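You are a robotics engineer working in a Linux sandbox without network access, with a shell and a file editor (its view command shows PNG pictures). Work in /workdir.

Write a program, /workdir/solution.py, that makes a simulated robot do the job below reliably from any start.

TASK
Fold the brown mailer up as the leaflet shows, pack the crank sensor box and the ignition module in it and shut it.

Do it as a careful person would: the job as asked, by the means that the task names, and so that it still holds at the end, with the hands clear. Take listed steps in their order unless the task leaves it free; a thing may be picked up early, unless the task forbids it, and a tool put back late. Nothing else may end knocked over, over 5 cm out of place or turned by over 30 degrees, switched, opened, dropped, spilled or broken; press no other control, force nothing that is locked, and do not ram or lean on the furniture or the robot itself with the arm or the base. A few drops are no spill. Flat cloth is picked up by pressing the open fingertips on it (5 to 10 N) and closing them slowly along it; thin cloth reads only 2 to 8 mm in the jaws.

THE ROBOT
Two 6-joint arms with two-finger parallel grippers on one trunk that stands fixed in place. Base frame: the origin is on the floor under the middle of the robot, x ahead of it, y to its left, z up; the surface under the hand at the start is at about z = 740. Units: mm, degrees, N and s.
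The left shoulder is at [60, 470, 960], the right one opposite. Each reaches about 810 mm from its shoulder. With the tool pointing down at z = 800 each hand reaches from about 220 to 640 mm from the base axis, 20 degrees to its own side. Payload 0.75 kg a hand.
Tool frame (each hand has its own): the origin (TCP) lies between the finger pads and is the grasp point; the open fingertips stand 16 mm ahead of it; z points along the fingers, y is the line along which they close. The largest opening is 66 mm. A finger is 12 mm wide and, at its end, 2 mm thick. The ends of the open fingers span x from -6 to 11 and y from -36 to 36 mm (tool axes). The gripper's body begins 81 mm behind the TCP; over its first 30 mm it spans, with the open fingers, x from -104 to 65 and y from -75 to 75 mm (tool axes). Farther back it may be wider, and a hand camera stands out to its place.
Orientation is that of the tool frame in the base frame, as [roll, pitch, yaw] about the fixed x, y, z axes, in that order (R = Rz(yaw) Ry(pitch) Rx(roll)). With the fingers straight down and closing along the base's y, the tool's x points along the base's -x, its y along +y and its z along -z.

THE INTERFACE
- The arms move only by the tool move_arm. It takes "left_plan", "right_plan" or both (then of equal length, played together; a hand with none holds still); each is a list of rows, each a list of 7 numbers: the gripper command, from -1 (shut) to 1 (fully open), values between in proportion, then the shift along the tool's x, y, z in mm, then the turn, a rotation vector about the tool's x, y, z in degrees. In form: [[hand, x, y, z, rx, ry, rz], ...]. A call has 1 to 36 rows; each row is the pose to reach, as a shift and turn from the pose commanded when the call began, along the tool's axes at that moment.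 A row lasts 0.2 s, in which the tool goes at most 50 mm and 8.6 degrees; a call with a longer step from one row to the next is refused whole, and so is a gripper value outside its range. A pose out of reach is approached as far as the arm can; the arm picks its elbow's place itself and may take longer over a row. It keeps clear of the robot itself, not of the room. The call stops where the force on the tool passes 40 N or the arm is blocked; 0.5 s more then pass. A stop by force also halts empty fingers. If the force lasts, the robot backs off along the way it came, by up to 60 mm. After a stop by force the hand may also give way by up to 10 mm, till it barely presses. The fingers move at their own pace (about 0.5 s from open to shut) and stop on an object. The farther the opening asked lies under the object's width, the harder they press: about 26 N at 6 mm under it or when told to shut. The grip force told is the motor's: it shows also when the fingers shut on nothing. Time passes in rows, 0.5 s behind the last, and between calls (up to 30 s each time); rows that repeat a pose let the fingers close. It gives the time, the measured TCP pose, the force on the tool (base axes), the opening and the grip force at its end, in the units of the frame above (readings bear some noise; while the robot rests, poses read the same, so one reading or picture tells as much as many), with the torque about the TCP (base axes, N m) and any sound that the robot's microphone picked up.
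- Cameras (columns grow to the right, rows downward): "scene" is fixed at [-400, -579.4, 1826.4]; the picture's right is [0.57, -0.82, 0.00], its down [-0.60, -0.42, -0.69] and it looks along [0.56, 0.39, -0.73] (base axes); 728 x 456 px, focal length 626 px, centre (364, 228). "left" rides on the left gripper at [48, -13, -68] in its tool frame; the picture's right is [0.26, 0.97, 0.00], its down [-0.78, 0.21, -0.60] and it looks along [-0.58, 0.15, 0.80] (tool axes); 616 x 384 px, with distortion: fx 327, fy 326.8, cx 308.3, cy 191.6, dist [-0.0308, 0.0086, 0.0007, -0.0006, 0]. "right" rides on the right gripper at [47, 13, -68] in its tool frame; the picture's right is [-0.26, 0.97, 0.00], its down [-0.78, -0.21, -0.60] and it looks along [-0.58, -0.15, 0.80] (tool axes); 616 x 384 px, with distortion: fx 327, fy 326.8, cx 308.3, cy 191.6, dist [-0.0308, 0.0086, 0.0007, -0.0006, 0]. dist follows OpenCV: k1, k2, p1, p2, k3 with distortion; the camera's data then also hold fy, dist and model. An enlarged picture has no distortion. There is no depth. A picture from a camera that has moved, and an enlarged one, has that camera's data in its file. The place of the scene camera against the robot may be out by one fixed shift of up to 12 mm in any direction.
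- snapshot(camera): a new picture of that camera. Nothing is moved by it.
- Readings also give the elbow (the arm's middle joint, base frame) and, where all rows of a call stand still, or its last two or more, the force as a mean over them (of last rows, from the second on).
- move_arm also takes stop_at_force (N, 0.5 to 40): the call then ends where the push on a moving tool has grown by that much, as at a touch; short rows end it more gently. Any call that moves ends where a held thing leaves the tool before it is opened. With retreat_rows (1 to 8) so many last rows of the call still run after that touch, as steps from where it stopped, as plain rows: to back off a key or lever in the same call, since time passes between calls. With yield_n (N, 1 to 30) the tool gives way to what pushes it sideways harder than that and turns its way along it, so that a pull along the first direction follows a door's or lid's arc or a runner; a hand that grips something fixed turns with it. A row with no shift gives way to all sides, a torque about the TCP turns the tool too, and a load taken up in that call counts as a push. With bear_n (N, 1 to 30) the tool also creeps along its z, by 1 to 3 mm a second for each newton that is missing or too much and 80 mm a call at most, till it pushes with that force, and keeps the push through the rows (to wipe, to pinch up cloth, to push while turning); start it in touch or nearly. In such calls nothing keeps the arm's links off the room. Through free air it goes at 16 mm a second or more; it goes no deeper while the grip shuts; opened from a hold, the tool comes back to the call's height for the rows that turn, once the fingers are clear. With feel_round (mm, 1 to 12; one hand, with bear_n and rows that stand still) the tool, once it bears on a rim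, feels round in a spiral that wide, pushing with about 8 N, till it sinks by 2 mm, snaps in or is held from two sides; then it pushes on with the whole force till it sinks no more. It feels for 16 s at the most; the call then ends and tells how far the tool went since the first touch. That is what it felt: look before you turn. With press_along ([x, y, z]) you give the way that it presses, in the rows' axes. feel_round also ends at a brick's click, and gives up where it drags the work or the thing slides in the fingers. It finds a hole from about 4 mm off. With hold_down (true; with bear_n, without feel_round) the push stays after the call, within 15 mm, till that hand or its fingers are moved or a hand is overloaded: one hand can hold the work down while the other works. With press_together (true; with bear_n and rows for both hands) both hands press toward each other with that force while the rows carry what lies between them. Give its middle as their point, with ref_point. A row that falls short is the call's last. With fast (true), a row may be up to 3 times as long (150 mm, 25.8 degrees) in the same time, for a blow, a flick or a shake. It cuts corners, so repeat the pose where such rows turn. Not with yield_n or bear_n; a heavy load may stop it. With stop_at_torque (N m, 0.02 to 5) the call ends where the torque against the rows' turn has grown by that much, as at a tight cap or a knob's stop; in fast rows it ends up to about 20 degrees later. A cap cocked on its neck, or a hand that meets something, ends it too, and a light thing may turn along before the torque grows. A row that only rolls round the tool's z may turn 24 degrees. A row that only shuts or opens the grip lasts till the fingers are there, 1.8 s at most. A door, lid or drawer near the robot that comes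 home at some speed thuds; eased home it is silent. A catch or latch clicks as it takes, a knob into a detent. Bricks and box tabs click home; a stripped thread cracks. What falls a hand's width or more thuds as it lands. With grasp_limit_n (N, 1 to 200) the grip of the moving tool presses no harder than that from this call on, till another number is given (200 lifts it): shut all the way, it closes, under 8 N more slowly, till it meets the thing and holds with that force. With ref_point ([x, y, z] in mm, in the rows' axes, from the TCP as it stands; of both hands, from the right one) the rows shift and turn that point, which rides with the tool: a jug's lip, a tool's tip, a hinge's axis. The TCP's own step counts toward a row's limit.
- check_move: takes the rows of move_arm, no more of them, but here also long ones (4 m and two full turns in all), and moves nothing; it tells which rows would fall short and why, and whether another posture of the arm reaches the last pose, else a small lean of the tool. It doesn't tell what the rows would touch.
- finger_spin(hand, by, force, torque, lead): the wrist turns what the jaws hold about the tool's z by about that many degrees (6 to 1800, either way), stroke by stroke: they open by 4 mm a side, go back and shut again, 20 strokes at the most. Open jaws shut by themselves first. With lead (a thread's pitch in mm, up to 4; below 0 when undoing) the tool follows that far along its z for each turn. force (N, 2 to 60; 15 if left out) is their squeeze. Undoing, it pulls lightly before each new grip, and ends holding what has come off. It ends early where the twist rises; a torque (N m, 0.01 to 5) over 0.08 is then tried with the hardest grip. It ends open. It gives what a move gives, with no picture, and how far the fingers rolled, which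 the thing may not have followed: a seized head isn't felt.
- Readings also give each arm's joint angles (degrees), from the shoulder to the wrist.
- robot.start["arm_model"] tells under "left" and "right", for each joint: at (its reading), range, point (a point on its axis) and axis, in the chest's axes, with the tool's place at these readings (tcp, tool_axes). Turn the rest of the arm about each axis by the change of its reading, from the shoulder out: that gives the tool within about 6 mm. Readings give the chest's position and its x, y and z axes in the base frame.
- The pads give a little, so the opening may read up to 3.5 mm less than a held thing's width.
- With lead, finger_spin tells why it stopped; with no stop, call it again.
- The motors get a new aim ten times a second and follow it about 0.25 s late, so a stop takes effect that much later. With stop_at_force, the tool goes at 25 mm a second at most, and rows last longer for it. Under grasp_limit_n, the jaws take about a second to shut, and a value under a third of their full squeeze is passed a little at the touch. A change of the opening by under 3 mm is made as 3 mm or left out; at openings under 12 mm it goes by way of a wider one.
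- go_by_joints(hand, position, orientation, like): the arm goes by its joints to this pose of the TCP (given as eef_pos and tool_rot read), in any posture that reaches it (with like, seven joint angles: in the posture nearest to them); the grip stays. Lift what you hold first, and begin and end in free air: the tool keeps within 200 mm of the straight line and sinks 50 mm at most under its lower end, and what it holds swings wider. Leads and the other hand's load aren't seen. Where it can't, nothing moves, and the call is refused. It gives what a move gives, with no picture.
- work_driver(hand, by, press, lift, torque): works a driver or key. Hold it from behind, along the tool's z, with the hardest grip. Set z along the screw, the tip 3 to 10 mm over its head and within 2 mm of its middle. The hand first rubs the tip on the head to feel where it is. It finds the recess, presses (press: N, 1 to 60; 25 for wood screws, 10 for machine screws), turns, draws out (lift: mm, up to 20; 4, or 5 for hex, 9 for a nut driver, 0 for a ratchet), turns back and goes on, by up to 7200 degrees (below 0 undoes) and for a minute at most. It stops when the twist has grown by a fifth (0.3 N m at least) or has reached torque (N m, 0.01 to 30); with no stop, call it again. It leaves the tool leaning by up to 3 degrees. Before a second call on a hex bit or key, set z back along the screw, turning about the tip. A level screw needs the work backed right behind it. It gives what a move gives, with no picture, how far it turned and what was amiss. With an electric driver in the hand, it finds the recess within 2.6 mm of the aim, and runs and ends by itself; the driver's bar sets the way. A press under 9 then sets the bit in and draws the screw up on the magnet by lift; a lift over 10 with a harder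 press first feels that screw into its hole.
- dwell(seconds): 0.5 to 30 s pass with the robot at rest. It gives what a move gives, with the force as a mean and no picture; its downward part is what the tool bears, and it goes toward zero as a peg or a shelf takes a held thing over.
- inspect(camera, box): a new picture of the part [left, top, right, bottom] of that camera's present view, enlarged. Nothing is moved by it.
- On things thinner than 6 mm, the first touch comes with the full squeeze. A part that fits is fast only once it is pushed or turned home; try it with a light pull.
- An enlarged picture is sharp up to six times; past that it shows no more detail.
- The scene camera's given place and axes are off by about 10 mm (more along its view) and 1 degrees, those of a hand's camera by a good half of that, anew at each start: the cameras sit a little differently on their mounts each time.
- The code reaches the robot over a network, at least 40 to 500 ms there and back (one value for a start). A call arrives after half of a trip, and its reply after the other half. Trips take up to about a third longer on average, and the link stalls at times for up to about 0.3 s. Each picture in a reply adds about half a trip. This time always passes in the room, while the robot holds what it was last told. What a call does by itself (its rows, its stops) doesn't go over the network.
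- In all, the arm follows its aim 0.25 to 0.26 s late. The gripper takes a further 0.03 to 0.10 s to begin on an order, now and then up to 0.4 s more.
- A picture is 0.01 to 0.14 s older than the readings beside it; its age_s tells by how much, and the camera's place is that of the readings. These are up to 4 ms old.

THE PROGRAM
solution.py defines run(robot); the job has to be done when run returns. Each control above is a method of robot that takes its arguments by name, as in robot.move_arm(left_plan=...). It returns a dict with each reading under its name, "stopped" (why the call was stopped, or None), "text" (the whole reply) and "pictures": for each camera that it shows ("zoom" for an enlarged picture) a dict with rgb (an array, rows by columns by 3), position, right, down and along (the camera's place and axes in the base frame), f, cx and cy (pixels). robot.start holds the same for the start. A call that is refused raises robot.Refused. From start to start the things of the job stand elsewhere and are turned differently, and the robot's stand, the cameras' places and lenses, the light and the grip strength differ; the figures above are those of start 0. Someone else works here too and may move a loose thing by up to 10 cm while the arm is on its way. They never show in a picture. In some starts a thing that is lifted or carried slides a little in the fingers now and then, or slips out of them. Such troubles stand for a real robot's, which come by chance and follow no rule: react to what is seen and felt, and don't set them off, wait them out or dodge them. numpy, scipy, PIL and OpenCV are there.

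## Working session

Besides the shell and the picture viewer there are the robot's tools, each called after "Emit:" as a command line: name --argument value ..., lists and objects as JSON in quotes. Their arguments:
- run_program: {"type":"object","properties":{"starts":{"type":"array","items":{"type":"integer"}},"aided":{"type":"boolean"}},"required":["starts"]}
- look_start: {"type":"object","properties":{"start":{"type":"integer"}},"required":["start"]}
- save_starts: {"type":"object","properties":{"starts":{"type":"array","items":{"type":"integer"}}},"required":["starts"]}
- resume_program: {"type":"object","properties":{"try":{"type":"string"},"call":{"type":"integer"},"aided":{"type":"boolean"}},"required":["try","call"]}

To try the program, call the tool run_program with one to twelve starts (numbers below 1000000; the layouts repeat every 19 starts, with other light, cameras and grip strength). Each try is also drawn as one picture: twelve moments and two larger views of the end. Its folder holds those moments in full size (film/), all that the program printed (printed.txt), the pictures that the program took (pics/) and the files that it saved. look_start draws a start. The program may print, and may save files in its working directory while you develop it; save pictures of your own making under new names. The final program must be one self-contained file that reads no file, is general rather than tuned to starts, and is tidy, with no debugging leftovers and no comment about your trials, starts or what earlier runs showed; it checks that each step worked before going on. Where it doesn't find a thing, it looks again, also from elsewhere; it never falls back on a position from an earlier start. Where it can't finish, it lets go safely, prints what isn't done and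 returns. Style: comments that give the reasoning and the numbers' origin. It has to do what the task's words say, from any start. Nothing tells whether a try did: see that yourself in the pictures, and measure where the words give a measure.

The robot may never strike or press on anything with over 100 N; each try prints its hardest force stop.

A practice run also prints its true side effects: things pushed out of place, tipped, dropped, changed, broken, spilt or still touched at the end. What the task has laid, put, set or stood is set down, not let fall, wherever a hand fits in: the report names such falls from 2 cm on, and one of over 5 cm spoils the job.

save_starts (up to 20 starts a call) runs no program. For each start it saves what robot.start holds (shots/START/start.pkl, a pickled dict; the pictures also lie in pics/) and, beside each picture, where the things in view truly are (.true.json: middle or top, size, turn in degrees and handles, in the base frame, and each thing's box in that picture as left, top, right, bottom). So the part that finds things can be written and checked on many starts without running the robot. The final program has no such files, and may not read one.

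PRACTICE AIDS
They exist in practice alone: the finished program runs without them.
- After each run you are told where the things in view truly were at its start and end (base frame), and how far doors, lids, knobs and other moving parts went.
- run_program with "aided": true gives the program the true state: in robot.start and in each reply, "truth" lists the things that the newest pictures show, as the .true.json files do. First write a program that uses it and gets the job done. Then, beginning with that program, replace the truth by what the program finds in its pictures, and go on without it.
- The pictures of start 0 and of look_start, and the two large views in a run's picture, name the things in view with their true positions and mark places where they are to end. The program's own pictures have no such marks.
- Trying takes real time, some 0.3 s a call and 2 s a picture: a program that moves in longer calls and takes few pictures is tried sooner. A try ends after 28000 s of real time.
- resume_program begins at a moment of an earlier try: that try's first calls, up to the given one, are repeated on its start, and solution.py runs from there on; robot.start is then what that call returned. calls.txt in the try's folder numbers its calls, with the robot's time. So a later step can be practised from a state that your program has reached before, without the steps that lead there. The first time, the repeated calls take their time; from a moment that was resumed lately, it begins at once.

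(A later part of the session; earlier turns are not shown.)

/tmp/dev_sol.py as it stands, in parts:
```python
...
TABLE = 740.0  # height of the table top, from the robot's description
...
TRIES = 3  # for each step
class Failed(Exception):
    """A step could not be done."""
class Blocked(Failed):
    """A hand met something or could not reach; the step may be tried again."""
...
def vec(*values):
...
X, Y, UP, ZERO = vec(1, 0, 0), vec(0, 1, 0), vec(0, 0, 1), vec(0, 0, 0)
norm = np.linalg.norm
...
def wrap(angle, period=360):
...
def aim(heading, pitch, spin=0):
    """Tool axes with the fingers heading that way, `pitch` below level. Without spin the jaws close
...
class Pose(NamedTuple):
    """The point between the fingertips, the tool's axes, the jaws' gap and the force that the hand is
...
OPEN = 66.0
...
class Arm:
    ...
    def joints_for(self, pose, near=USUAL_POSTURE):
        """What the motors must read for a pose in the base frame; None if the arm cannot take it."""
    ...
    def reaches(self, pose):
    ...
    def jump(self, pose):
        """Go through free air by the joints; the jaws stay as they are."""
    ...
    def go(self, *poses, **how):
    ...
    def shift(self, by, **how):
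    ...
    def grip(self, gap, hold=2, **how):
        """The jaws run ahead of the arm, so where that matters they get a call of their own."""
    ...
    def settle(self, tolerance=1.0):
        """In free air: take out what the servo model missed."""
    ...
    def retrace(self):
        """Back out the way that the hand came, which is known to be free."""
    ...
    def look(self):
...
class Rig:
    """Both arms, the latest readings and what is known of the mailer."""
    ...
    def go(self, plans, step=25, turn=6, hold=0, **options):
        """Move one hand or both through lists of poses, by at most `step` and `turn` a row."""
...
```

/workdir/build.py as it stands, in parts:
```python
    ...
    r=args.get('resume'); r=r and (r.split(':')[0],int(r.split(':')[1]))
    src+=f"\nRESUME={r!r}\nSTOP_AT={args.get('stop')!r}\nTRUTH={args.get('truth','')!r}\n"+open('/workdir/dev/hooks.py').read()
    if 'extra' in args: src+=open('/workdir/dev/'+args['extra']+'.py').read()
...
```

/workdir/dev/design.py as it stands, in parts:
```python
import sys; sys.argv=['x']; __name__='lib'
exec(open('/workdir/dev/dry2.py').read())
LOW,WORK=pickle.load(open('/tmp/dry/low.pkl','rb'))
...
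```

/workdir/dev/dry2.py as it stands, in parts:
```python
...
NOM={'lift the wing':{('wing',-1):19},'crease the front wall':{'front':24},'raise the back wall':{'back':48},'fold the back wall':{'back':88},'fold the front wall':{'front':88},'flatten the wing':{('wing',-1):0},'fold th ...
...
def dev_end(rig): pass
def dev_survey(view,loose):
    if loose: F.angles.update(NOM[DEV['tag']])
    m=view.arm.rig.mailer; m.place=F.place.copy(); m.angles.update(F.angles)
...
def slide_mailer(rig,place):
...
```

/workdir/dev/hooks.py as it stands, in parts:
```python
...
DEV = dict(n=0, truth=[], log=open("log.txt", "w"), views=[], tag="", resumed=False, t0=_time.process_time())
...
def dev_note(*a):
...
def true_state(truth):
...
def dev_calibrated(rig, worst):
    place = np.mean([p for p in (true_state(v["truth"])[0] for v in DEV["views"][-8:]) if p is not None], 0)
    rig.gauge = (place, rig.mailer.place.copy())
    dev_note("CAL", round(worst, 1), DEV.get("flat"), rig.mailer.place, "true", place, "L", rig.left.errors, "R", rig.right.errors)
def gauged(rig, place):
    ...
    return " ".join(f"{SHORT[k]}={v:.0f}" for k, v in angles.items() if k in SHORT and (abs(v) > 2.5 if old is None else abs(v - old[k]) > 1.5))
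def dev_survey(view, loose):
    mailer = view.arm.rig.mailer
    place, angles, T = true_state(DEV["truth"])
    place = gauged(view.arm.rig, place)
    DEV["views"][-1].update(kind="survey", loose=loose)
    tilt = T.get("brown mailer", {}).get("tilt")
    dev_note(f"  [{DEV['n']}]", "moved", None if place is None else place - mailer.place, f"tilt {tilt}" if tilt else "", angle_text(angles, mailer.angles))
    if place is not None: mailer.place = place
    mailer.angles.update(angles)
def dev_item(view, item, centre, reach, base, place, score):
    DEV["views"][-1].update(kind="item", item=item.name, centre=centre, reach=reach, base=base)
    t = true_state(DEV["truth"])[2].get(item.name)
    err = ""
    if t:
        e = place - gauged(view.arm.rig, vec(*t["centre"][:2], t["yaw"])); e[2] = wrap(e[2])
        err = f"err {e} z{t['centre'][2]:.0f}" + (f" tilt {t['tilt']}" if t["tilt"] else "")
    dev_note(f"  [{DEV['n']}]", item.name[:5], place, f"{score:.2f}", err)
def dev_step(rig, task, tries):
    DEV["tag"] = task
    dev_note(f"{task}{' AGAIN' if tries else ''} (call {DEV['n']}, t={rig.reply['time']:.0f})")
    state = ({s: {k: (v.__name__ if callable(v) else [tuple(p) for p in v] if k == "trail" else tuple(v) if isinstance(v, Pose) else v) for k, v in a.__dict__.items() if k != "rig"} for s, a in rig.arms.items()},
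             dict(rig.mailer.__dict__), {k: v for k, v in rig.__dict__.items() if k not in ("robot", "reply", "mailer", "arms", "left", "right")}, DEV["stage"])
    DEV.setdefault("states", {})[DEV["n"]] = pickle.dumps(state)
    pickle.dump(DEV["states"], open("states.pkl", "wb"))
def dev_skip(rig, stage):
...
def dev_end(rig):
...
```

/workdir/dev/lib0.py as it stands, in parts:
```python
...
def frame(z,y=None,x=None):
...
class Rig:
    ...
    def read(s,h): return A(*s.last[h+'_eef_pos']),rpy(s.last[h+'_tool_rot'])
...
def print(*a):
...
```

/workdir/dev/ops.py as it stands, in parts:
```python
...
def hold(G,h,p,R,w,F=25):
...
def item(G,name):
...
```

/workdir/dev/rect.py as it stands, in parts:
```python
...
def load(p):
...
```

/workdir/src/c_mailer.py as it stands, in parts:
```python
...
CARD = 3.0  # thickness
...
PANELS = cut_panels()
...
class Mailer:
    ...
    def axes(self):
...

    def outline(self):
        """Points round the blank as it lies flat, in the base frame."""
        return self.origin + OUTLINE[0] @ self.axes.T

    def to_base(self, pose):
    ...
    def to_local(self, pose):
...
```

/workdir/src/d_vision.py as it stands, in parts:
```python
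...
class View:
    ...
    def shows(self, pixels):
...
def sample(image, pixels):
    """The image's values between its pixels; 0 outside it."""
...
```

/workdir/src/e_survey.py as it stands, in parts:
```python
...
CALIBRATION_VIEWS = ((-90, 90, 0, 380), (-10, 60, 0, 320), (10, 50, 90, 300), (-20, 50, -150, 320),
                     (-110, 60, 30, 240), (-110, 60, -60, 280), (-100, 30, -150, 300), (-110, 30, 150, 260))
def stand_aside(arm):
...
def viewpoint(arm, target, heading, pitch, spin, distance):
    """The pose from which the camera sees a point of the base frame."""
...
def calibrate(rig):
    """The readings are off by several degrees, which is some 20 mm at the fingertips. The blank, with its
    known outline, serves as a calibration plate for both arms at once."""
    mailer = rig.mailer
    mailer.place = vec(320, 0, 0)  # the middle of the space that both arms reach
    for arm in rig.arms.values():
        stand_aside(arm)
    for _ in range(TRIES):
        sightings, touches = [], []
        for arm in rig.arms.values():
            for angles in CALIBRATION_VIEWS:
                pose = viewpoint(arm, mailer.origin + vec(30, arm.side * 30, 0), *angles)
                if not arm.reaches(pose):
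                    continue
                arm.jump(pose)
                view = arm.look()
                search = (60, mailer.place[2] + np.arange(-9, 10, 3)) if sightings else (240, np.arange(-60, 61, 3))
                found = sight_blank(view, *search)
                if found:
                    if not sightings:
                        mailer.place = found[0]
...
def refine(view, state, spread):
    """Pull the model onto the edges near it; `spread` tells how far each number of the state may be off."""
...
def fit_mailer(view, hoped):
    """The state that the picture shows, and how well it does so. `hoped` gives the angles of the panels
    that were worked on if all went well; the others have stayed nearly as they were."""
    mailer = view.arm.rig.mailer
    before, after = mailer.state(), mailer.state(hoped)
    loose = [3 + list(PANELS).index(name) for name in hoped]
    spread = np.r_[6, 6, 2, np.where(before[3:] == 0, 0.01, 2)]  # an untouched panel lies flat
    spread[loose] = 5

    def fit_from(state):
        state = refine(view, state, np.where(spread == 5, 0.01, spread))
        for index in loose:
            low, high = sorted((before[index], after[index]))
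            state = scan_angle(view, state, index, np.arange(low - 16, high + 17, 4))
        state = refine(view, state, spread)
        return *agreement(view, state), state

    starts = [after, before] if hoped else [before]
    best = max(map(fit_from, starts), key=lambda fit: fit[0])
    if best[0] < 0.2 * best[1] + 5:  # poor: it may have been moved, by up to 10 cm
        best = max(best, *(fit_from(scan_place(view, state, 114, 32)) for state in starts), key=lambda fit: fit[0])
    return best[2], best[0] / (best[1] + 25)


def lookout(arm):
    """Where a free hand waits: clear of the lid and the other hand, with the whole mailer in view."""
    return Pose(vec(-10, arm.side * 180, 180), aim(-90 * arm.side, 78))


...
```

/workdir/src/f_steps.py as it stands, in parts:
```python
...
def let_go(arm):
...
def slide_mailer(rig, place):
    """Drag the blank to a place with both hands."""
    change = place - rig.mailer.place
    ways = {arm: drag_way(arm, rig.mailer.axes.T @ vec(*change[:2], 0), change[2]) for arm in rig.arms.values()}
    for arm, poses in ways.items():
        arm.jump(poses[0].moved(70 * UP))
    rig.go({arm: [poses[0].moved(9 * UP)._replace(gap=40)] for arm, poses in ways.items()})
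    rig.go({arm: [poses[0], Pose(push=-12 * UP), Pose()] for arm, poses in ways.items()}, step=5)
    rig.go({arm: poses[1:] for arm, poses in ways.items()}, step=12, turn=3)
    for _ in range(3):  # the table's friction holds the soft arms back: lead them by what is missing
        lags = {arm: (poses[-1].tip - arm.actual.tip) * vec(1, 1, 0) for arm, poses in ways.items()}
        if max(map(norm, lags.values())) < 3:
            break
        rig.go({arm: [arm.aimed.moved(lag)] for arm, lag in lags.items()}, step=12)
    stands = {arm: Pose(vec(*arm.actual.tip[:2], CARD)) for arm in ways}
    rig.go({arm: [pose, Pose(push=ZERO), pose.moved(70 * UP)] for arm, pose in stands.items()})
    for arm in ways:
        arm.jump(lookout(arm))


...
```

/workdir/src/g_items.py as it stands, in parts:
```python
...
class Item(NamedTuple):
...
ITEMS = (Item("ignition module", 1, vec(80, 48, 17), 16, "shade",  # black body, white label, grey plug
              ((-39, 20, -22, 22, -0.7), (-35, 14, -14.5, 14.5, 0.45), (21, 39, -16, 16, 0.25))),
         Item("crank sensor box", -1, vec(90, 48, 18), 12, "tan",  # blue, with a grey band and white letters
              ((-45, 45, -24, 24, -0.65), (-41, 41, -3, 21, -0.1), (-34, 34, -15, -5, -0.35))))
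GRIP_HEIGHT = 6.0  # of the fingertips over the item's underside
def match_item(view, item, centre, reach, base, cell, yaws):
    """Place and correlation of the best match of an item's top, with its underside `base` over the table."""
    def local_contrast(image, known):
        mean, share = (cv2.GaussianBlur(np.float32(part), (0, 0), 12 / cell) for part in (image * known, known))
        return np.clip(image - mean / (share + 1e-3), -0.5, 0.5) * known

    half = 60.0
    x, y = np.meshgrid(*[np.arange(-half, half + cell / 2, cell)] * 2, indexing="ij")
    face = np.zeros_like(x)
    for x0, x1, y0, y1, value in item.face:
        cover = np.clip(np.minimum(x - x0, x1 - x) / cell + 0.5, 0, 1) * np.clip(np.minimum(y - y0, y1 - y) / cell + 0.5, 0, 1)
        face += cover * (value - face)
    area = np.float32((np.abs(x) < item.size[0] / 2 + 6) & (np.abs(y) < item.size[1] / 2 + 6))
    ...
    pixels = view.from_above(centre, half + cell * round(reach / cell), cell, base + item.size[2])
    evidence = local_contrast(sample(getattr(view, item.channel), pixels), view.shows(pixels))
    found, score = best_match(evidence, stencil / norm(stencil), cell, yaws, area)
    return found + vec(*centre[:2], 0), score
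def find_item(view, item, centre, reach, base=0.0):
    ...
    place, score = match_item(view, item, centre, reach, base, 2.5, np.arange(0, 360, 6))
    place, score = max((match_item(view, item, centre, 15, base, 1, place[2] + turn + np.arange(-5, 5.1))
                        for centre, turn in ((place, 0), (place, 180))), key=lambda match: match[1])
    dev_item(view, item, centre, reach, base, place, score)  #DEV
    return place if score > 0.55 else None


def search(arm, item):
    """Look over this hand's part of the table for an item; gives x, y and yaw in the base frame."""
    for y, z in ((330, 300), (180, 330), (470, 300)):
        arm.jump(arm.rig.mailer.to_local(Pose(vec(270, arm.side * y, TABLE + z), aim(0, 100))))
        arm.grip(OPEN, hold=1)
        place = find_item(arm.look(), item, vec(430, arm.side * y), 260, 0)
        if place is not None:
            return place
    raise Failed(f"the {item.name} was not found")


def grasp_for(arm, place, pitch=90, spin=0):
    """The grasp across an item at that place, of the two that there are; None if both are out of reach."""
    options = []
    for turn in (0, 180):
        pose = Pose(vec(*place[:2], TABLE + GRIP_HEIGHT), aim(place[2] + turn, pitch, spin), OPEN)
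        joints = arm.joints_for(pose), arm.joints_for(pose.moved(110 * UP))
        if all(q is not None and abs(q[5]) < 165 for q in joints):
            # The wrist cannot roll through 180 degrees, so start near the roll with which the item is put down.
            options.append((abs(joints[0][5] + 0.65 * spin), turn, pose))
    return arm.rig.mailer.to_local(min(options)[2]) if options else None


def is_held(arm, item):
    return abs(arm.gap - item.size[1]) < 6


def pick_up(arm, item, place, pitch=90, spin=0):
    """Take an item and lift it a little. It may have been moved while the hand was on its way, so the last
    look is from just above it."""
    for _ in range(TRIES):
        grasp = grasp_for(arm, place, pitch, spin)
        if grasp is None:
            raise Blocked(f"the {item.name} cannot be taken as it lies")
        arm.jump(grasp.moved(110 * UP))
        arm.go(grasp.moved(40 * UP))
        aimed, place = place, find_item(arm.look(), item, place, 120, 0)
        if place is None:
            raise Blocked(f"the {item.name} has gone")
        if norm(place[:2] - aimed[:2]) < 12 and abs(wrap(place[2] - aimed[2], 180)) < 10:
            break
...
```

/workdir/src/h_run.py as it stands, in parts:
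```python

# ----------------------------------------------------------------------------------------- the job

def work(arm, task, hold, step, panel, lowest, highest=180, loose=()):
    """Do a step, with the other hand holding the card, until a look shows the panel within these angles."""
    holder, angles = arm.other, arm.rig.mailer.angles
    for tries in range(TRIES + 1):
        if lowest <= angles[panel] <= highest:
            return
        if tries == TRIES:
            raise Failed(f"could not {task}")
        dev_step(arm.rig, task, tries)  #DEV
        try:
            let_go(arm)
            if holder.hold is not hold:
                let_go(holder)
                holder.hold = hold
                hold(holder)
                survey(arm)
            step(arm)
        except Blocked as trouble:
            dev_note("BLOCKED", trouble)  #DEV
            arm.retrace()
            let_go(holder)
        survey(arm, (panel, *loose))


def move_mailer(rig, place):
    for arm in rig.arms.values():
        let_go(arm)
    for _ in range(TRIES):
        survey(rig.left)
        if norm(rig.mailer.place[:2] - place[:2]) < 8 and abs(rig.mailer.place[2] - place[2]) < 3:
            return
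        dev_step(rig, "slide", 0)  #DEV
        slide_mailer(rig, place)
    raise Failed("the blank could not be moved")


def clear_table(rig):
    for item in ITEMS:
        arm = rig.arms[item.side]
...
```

View /tmp/m.png

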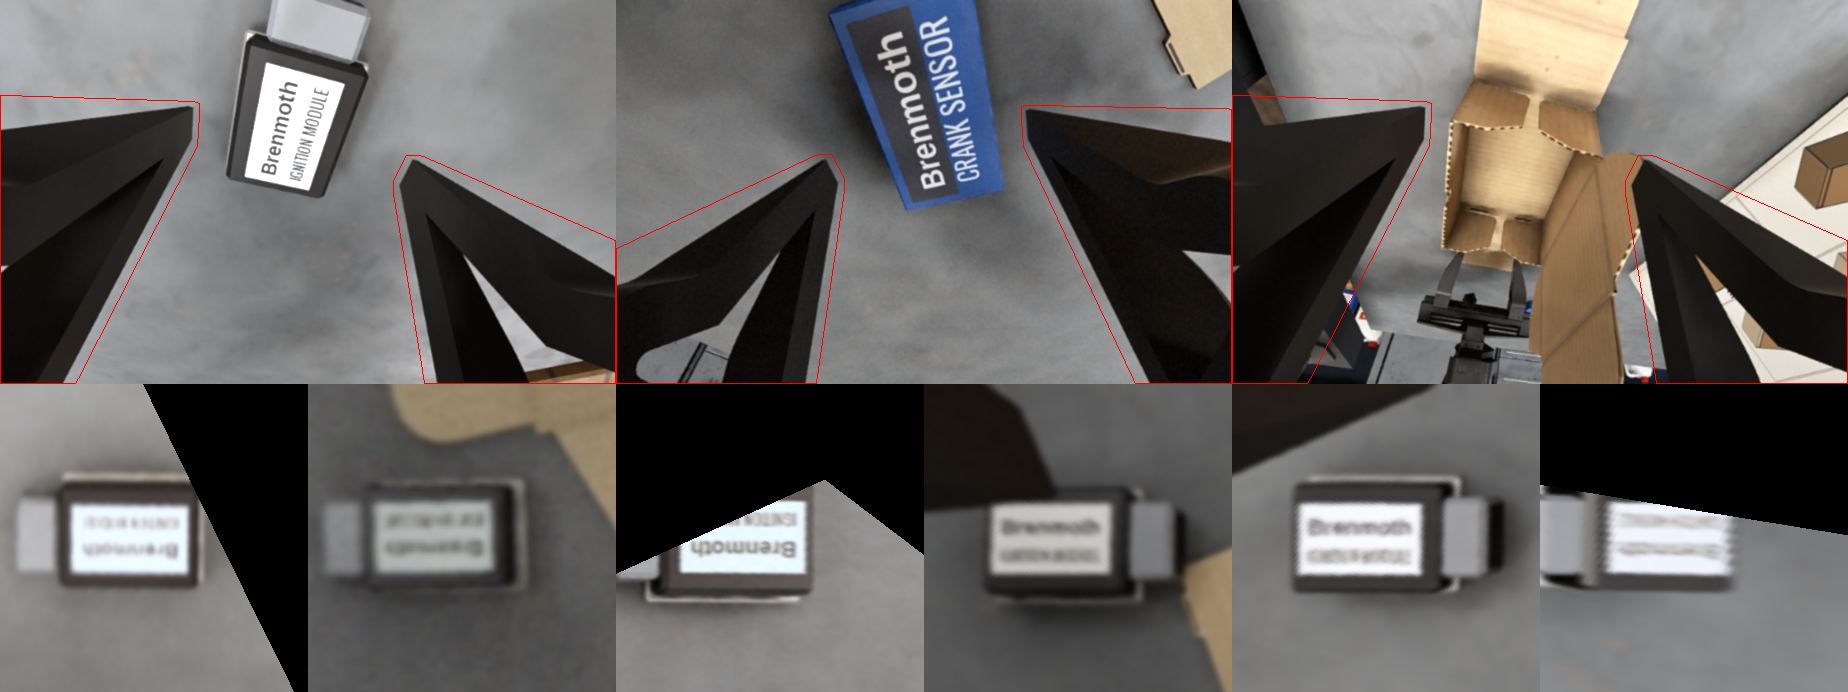

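```bash
cd /workdir; python3 - <<'E'
p='src/g_items.py'; s=open(p).read()
s=s.replace("((-39, 20, -22, 22, -0.7), (-35, 14, -14.5, 14.5, 0.45), (21, 39, -16, 16, 0.25))","((-39.5, 20, -22, 22, -0.7), (-34.5, 14.5, -14.5, 14.5, 0.45), (21, 39, -16, 16, 0.3))")
s=s.replace('''    evidence = local_contrast(sample(getattr(view, item.channel), pixels), view.shows(pixels))
''','''    known = view.shows(pixels) & (sample(np.float32(view.fingers), pixels) == 0)
    evidence = local_contrast(sample(getattr(view, item.channel), pixels), known)
''')
s=s.replace('''    place, score = max((match_item(view, item, centre, 15, base, 1, place[2] + turn + np.arange(-5, 5.1))
                        for centre, turn in ((place, 0), (place, 180))), key=lambda match: match[1])
''','''    yaws = place[2] + np.r_[-5:6, 175:186]  # its two ends are much alike
    place, score = match_item(view, item, place, 28, base, 1, yaws)
''')
open(p,'w').write(s)
E
python3 /tmp/t2.py | awk '{printf "%s | ", $0} NR%2==0{print ""}' | tr -s ' '
```

```text
0 ignit 0.43 [ 260.6 -144.2 -151.1] 0.2 | 1 ignit 0.65 [ 11.1 13.3 -179.1] 0.2 | 
2 ignit 0.38 [ 236.1 -211.2 30.9] 0.2 | 3 ignit 0.41 [ -97.9 -161.2 -142.1] 0.2 | 
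4 ignit 0.26 [-113.9 -233.2 126.9] 0.2 | 5 ignit 0.36 [ 15.6 -223.7 -49.1] 0.2 | 
6 ignit 0.45 [-195.9 -238.2 37.9] 0.2 | 7 ignit 0.41 [ -61.9 -152.7 127.9] 0.2 | 
8 crank 0.39 [271.2 276.5 -69.1] 0.2 | 9 crank 0.47 [ 2.2 7. -4.1] 0.2 | 
10 crank 0.36 [352.2 223. 29.9] 0.2 | 11 crank 0.29 [-124.8 239. -58.1] 0.2 | 
12 crank 0.2 [-62.3 134. 26.9] 0.2 | 13 crank 0.33 [ 93.7 117.5 116.9] 0.2 | 
14 crank 0.32 [ 94.7 117.5 115.9] 0.2 | 15 crank 0.31 [104.7 121.5 116.9] 0.2 | 
16 ignit 0.72 [ 0.6 -1.2 -0.1] 0.2 | 17 ignit 0.81 [ 1.1 -1.7 -0.1] 0.2 | 
18 ignit 0.56 [-0.7 -1. -0.1] 0.2 | 19 crank 0.78 [-0.3 0.5 0.9] 0.2 | 
20 crank 0.73 [ 0.7 0.5 -0.1] 0.2 | 21 crank 0.63 [-3.3 0. -0.1] 0.2 | 
22 ignit 0.44 [ 110.8 -299.5 -111.1] 0.1 | 23 ignit 0.42 [ 110.3 -296.5 -111.1] 0.1 | 
24 ignit 0.44 [ 115.3 -263.5 -112.1] 0.1 | 25 crank 0.29 [ 71.7 283.5 -81.1] 0.1 | 
0 ignit 0.80 [10.5 -7. -2. ] crank 0.67 [ -8.5 -15.5 -4. ] | 1 ignit 0.70 [-12. 9. 3.] crank 0.69 [ 2. 5. -1.] | 
2 ignit 0.75 [-2. 7.5 4. ] crank 0.23 [218. 283. -16.] | 3 ignit 0.85 [-15. -2.5 1. ] crank 0.44 [-36. 22. 0.] | 
4 ignit 0.38 [ 329. 62.5 -148. ] crank 0.60 [-5.5 16. -4. ] | 5 ignit 0.80 [ -8. -26. -1.] crank 0.69 [-4.5 2. 2. ] | 
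6 ignit 0.39 [313.5 56. -24. ] crank 0.48 [ -9. 29. -177.] | 7 ignit 0.77 [12.5 -1. 1. ] crank 0.22 [184. 222. -33.] | 
8 ignit 0.81 [ -9.5 -24.5 2. ] crank 0.64 [-32.5 11. -3. ] | 9 ignit 0.76 [-1. -6. -1.] crank 0.76 [ 5. -2. 1.] | 
10 ignit 0.71 [-11.5 -38. 1. ] crank 0.41 [-31.5 24.5 -3. ] | 11 ignit 0.56 [ 7.5 10. -2. ] crank 0.27 [ -75.5 -221.5 -178. ] | 
12 ignit 0.74 [ 9.5 1.5 -1. ] crank 0.64 [-17. 6.5 -2. ] | 13 ignit 0.41 [402.5 -42. 84. ] crank 0.78 [ 3.5 20.5 0. ] | 
14 ignit 0.82 [19.5 -2.5 -1. ] crank 0.69 [10. 1.5 -1. ] | 15 ignit 0.80 [6. 7. 0.] crank 0.68 [-15.5 24. 1. ] | 
16 ignit 0.81 [-0.5 6.5 -2. ] crank 0.68 [-2.5 -1.5 -3. ] | 17 ignit 0.76 [-4.5 -7. 1. ] crank 0.67 [ 3. -7. -1.] | 
18 ignit 0.40 [ 199.5 -234. -116. ] crank 0.60 [ 5. -21.5 1. ] | 
```

```bash
cd /workdir; python3 - <<'E'
p='src/e_survey.py'; s=open(p).read()
i=s.index('def lookout(arm)')
s=s[:i]+'''def lookout(arm, heading=-90, height=210):
    """Where a free hand waits: clear of the lid and the other hand, with the mailer in view between its fingers."""
    side_folded = arm.rig.mailer.angles["inner", arm.side] > 60
    return Pose(vec(-10, arm.side * 215, height), aim(heading * arm.side, 76 if side_folded else 84))


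def survey(arm, hoped=()):
    """Measure the mailer's place and angles, and tell how far its corners have moved."""
    mailer = arm.rig.mailer
    before = mailer.place
    for heading, height in ((-90, 210), (-90, 270), (-70, 230), (-105, 250)):
        pose = lookout(arm, heading, height)
        if not arm.reaches(pose):
            continue
        arm.jump(pose)
        if arm.gap < OPEN - 3:
            arm.grip(OPEN, hold=1)
        view = arm.look()
        state, quality = fit_mailer(view, dict(hoped))
        dev_survey(view, hoped, state, quality)  #DEV
        if quality > 0.1:  # true fits reach 0.2 to 0.3, false ones stay near 0
            aimed, mailer.place, mailer.angles = mailer.place, state[:3], dict(zip(PANELS, state[3:]))
            if mailer.distance(aimed) < 25:  # else look once more, from the proper place
                return mailer.distance(before)
    raise Failed("the mailer could not be made out")
'''
s=s.replace('''    spread = np.r_[6, 6, 2, np.where(before[3:] == 0, 0.01, 2)]  # an untouched panel lies flat
    spread[loose] = 5

    def fit_from(state):
        state = refine(view, state, np.where(spread == 5, 0.01, spread))
''','''    spread = np.r_[6, 6, 2, np.where(np.abs(before[3:]) < 0.1, 0.01, 2)]  # an untouched panel lies flat
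    is_loose = np.isin(np.arange(len(before)), loose)

    def fit_from(state):
        state = refine(view, state, np.where(is_loose, 0.01, spread))
''').replace('''        state = refine(view, state, spread)
        return *''','''        state = refine(view, state, np.where(is_loose, 5, spread))
        return *''')
s=s.replace("if best[0] < 0.2 * best[1] + 5:","if best[0] < 0.17 * (best[1] + 25):")
s=s.replace('''    for arm in rig.arms.values():
        stand_aside(arm)
    for _ in range(TRIES):
        sightings''','''    for arm in rig.arms.values():
        stand_aside(arm)
    for arm in rig.arms.values():
        arm.jump(viewpoint(arm, mailer.origin + vec(30, arm.side * 150, 0), *CALIBRATION_VIEWS[0]))
        balance_white(arm)
        stand_aside(arm)
    for _ in range(TRIES):
        sightings''')
open(p,'w').write(s)

p='src/c_mailer.py'; s=open(p).read()
s=s.replace('''    def outline(self):''','''    def distance(self, place):
        """How far the corners of its floor are from where they would be at another place, at most."""
        return norm(self.place[:2] - place[:2]) + 108 * abs(np.radians(self.place[2] - place[2]))

    def outline(self):''')
open(p,'w').write(s)

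p='src/g_items.py'; s=open(p).read()
s=s.replace("return place if score > 0.55 else None","return place if score > 0.5 else None  # the items reach 0.55 to 0.85, other things 0.45")
i=s.index('def search(')
s=s[:i]+'''def search(arm, item):
    """Look over this hand's part of the table for an item; gives x, y and yaw in the base frame."""
    for x, y, heading in ((270, 330, 0), (270, 180, 0), (270, 470, 0), (380, 260, -20), (380, 420, 20), (300, 200, -60)):
        pose = arm.rig.mailer.to_local(Pose(vec(x, arm.side * y, TABLE + 300), aim(arm.side * heading, 100)))
        if arm.reaches(pose):
            arm.jump(pose)
            place = find_item(arm.look(), item, vec(430, arm.side * y), 260)
            if place is not None:
                return place
    raise Failed(f"the {item.name} was not found")


def grasp_for(arm, place, pitch=90, spin=0):
    """The grasp across an item at that place, of the two that there are."""
    options = []
    for turn in (0, 180):
        pose = Pose(vec(*place[:2], TABLE + GRIP_HEIGHT), aim(place[2] + turn, pitch, spin), OPEN)
        joints = arm.joints_for(pose), arm.joints_for(pose.moved(110 * UP))
        if all(q is not None and abs(q[5]) < 165 for q in joints):
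            # The wrist cannot roll through 180 degrees, so start near the roll with which the item is put down.
            options.append((abs(joints[0][5] + 0.65 * spin), turn, pose))
    if not options:
        raise Blocked("the item is out of reach as it lies")
    return arm.rig.mailer.to_local(min(options)[2])


def check_held(arm, item):
    if abs(arm.gap - item.size[1]) > 7:
        raise Blocked(f"the {item.name} is not in the hand")


def pick_up(arm, item, place, pitch=90, spin=0):
    """Take an item and lift it a little. It may have been moved while the hand was on its way, so the last
    look is from just above it."""
    for _ in range(TRIES):
        grasp = grasp_for(arm, place, pitch, spin)
        arm.jump(grasp.moved(110 * UP))
        arm.go(grasp.moved(45 * UP + 20 * grasp.rot[:, 0]))  # from here the camera sees both its ends
        aimed, place = place, find_item(arm.look(), item, place, 120)
        if place is None:
            raise Blocked(f"the {item.name} has gone")
        if norm(place[:2] - aimed[:2]) < 12 and abs(wrap(place[2] - aimed[2], 180)) < 10:
            break
        arm.shift(65 * UP)
    grasp = grasp_for(arm, place, pitch, spin)
    arm.go(grasp.moved(25 * UP))
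    arm.settle()
    arm.go(grasp, step=10)
    arm.grip(0, hold=5, grasp_limit_n=item.squeeze)
    arm.shift(12 * UP, step=4)
    check_held(arm, item)
    return place


def set_down(arm, pose):
    arm.go(pose.moved(10 * UP), step=12)
    arm.settle()
    arm.go(pose.moved(-UP), step=4, hold=1)
    arm.grip(min(arm.gap + 8, OPEN), grasp_limit_n=200)
    arm.shift(80 * UP)


def drop_out(arm):
    """After a mishap with an item: get the empty hand up and open."""
    arm.grip(OPEN, grasp_limit_n=200)
    arm.go(Pose(vec(*arm.aimed.tip[:2], 110)))


def put_aside(arm, item):
    """Carry an item out of the hands' way, so low that it comes to no harm if it slips."""
    outline = arm.rig.mailer.outline()
    spot = vec(535, arm.side * 362, arm.side * 15)  # the grippers' bodies come down to the table nearer than this
    while norm(outline[:, :2] - spot[:2], axis=1).min() < 65:
        spot[1] += arm.side * 10
    for tries in range(TRIES + 1):
        place = search(arm, item)
        if norm(place[:2] - spot[:2]) < 15:
            return
        if tries == TRIES:
            raise Failed(f"the {item.name} could not be put aside")
        try:
            pick_up(arm, item, place)
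            goal = grasp_for(arm, spot)._replace(gap=0)
            arm.go(goal.moved(12 * UP))
            check_held(arm, item)
            set_down(arm, goal)
            arm.grip(OPEN, hold=1)
        except Blocked as trouble:
            dev_note("BLOCKED", trouble)  #DEV
            drop_out(arm)


def seat_in_hand(arm, item, yaw):
    """Where the item's underside is from the fingertips, in the mailer's axes: it may have slid in the grip."""
    mailer, view = arm.rig.mailer, arm.look()
    tip = mailer.to_base(arm.actual).tip
    matches = [(*match_item(view, item, tip, 20, tip[2] - TABLE - drop, 1, yaw + np.arange(-6, 7, 2)), drop)
               for drop in np.arange(0, 19, 2)]
    place, score, drop = max(matches, key=lambda match: match[1])
    dev_item(view, item, tip, 20, tip[2] - TABLE - drop, place, score)  #DEV
    dev_note("   in hand", mailer.axes.T @ vec(*(place[:2] - tip[:2]), -drop), [round(m[1], 2) for m in matches])  #DEV
    return mailer.axes.T @ vec(*(place[:2] - tip[:2]), -drop)


def pack(arm, item):
    mailer, side, rot = arm.rig.mailer, arm.side, aim(0, 76, 180)  # so the gripper's body clears the lid
    place = pick_up(arm, item, search(arm, item), 76, 180)
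    yaw = mailer.place[2] + (180 if abs(wrap(place[2])) > 90 else 0)
    berth = Pose(vec(0, side * 28, CARD + GRIP_HEIGHT), rot)
    arm.go(Pose(vec(-40, side * 170, 20), rot))
    check_held(arm, item)
    arm.go(Pose(vec(-40, side * 160, 95)), Pose(vec(-25, side * 28, 92)), berth.moved(76 * UP))
    check_held(arm, item)
    arm.settle()
    seat_in_hand(arm, item, yaw)
    set_down(arm, berth)
    arm.go(Pose(vec(-50, side * 28, 110), gap=OPEN))
    find_item(arm.look(), item, mailer.to_base(berth).tip, 40, CARD)
    arm.go(Pose(vec(-70, side * 220, 130)))
    survey(arm)
'''
open(p,'w').write(s)

open('src/h_run.py','w').write('''

# ----------------------------------------------------------------------------------------- the job

def work(arm, task, hold, step, hoped, done):
    """Do a step while the other hand holds the card, until a look shows that it is `done`. `hoped` gives
    the angles that the panels concerned usually take."""
    holder, mailer = arm.other, arm.rig.mailer
    for _ in range(TRIES):
        if done(mailer.angles):
            return
        dev_step(arm.rig, task, _)  #DEV
        try:
            let_go(arm)
            if holder.hold is not hold:
                let_go(holder)
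                holder.hold = hold
                hold(holder)
                if survey(arm) > 8:
                    raise Blocked("the mailer has moved under the holding hand")
            step(arm)
        except Blocked as trouble:
            dev_note("BLOCKED", trouble)  #DEV
            arm.retrace()
            let_go(holder)
        if survey(arm, hoped) > 8:
            let_go(holder)
    if not done(mailer.angles):
        raise Failed(f"could not {task}")


def bend(arm, task, hold, step, hoped, least):
    """A step that is done when the first of its panels is folded by at `least` so many degrees."""
    work(arm, task, hold, step, hoped, lambda angles: angles[next(iter(hoped))] >= least)


def move_mailer(rig, place):
    for arm in rig.arms.values():
        let_go(arm)
    survey(rig.left)
    for _ in range(TRIES):
        if rig.mailer.distance(place) < 12:
            return
        dev_step(rig, "slide", _)  #DEV
        slide_mailer(rig, place)
        survey(rig.left)
    if rig.mailer.distance(place) > 25:
        raise Failed("the blank could not be moved")


def clear_table(rig):
    for item in ITEMS:
        arm = rig.arms[item.side]
        dev_step(rig, "park " + item.name, 0)  #DEV
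        put_aside(arm, item)
        stand_aside(arm)


def crease_walls(rig):
    right, wing = rig.right, ("wing", -1)
    move_mailer(rig, vec(np.clip(rig.room - 280, 315, 345), 0, 0))
    bend(right, "lift the wing", hold_lid, lift_wing, {wing: 20}, 10)
    bend(right, "crease the front wall", hold_front_wall, crease_front_wall, {"front": 25, wing: 20}, 17)
    bend(right, "raise the back wall", hold_floor_edge, raise_back_wall, {"back": 54, "lid": 1, wing: 20}, 35)


def fold_walls(rig):
    right, wing = rig.right, ("wing", -1)
    move_mailer(rig, vec(np.clip(rig.room - 180, 397, 410), 0, 0))
    for wall, step in (("back", fold_back_wall), ("front", fold_front_wall)):
        hoped = {wall: 88, (wall + " ear", 1): -15, (wall + " ear", -1): -15}
        bend(right, f"fold the {wall} wall", hold_side_panel, step, hoped, 80)
    work(right, "flatten the wing", hold_side_panel, flatten_wing, {wing: 0}, lambda angles: angles[wing] < 8)


def fold_ears(rig):
    ends = (("front", -1), ("back", 1))
    for arm in (rig.right, rig.left):
        for wall, end in ends:
            bend(arm, f"fold the {arm.name} {wall} ear", hold_side_panel, partial(fold_ear, end=end),
                 {(wall + " ear", arm.side): 90, wall: 87}, 78)
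    for wall, end in ends:
        bend(rig.left, f"set the {wall} wall upright", hold_side_panel, partial(nudge_wall, end=end), {wall: 88}, 84)


def fold_side(arm, hold_for_roll):
    strips = [(name, arm.side) for name in ("outer", "top", "inner")]
    clicks = arm.rig.clicks

    def curled(angles):  # a finger needs 8 mm under the free edge
        return vec(63, 6.6, 60.4) @ np.sin(np.radians(np.cumsum([angles[strip] for strip in strips]))) > 8

    def locked(angles):
        return angles[strips[0]] > 84 and angles[strips[2]] > 60 and arm.rig.clicks > clicks

    work(arm, f"curl the {arm.name} side", hold_floor, curl_side, dict(zip(strips, (5, 3, 3))), curled)
    bend(arm, f"raise the {arm.name} side", hold_floor, raise_side, dict(zip(strips, (52, 18, 15))), 35)
    work(arm, f"roll in the {arm.name} side", hold_for_roll, roll_side, dict(zip(strips, (90, 84, 96))), locked)


def fold_right(rig):
    fold_side(rig.right, hold_side_panel)


def fold_left(rig):
    fold_side(rig.left, hold_near_wall)


def pack_items(rig):
    for arm in rig.arms.values():
        let_go(arm)
    for item in ITEMS:
        dev_step(rig, "pack " + item.name, 0)  #DEV
        pack(rig.arms[item.side], item)


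def fold_flaps(rig):
    bend(rig.left, "fold the tuck flap", hold_far_wall, fold_tuck, {"tuck": 64, "lid": 1}, 52)
    for arm in (rig.left, rig.right):
        bend(arm, f"fold the {arm.name} wing", hold_far_wall, fold_wing, {("wing", arm.side): 87, "lid": 1}, 82)


def shut(rig):
    bend(rig.right, "shut the lid", stand_by, shut_lid, {"lid": 90, "tuck": 88}, 87)


def stand_by(arm):
    stand_aside(arm)


def run(robot):
    rig = Rig(robot)
    try:
        for stage in (calibrate, clear_table, crease_walls, fold_walls, fold_ears, fold_right, fold_left, pack_items,
                      fold_flaps, shut):
            if dev_skip(rig, stage):  #DEV
                continue  #DEV
            stage(rig)
    except Failed as failure:
        print("Not done:", failure)
        dev_note("FAILED", failure)  #DEV
        for arm in rig.arms.values():
            let_go(arm)
    dev_end(rig)  #DEV
''')

p='src/f_steps.py'; s=open(p).read()
s=s.replace('''    rig.go({arm: [pose, Pose(push=ZERO), pose.moved(70 * UP)] for arm, pose in stands.items()})
''','''    rig.go({arm: [pose, Pose(push=ZERO), pose.moved(70 * UP)] for arm, pose in stands.items()})
    rig.mailer.place = place
''')
open(p,'w').write(s)

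p='dev/hooks.py'; s=open(p).read()
i=s.index('def dev_survey'); j=s.index('def dev_item')
s=s[:i]+'''def dev_survey(view, hoped, state, quality):
    mailer = view.arm.rig.mailer
    place, angles, T = true_state(DEV["truth"])
    fit = dict(zip(PANELS, state[3:]))
    DEV["views"][-1].update(kind="survey", loose=dict(hoped), fit=state, quality=quality)
    tilt = T.get("brown mailer", {}).get("tilt")
    err = "" if place is None else state[:3] - gauged(view.arm.rig, place)
    moved = state[:3] - mailer.place
    text = " ".join(f"{SHORT[k]}={fit[k]:.0f}" + (f"({angles[k]:.0f})" if k in angles and abs(angles[k] - fit[k]) > 1.5 else "" if k in angles else "?")
                    for k in SHORT if k in dict(hoped) and abs(fit[k]) > 2.5 or abs(fit[k] - mailer.angles[k]) > 2.5 or k in angles and abs(angles[k] - fit[k]) > 4.5)
    dev_note(f"  [{DEV['n']}] q{quality:.2f}", f"moved {moved}" if norm(moved * (1, 1, 2)) > 2.5 else "", f"err {err}" if place is not None and norm(err * (1, 1, 2)) > 2.2 else "", f"tilt {tilt}" if tilt else "", text)
'''+s[j:]
s=s.replace('''    place = np.mean([p for p in (true_state(v["truth"])[0] for v in DEV["views"][-8:]) if p is not None], 0)
''','''    place = np.mean([p for p in (true_state(v["truth"])[0] for v in DEV["views"][-8:]) if p is not None] or [rig.mailer.place], 0)
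''')
s=s.replace('''dev_note("CAL", round(worst, 1), DEV.get("flat"), rig.mailer.place, "true", place, "L", rig.left.errors, "R", rig.right.errors)''','''dev_note("CAL", round(worst, 1), len(DEV.get("flat")), rig.mailer.place, "off", rig.mailer.place - place, "L", rig.left.errors[:6], "R", rig.right.errors[:6])''')
s=s.replace('''    dev_note(f"{task}{' AGAIN' if tries else ''} (call {DEV['n']}, t={rig.reply['time']:.0f})")''','''    dev_note(f"{task}{' AGAIN' if tries else ''} ({DEV['n']}, {rig.reply['time']:.0f}s)")''')
open(p,'w').write(s)

p='dev/dry2.py'; s=open(p).read()
i=s.index('def dev_survey(view,loose):'); j=s.index('def dev_step')
s=s[:i]+'''def dev_survey(*a): pass
def balance_white(arm): pass
_survey=survey
def survey(arm,hoped=()):
    if hoped:
        F.angles.update(NOM[DEV['tag']]); arm.rig.clicks+=1
    return _survey(arm,hoped)
def fit_mailer(view,hoped): return vec(*F.place,*F.angles.values()),.3
def find_item(view,item,*a): return F.items[item.name].copy()
def seat_in_hand(*a): return vec(0,0,-6)
'''+s[j:]
open(p,'w').write(s)
E
python3 dev/dry2.py 12 0 8 2>&1 | cut -c1-330
```

```text
12 calls 484 t 892
0 calls 484 t 898
8 calls 482 t 892
RAISE THE RIGHT SIDE | HANDS r.tip 15@0:303
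RAISE THE LEFT SIDE | HANDS r.rail 15@0:350
FOLD THE TUCK FLAP | HANDS r.rail 24@0:430 | HANDS r.cam 23@0:430
SHUT THE LID | -1 joint limit 4@0:476
FOLD THE FRONT WALL | r cam/stand 7@0:186
```

```bash
cd /workdir; python3 build.py
```

```text
(no output)
```

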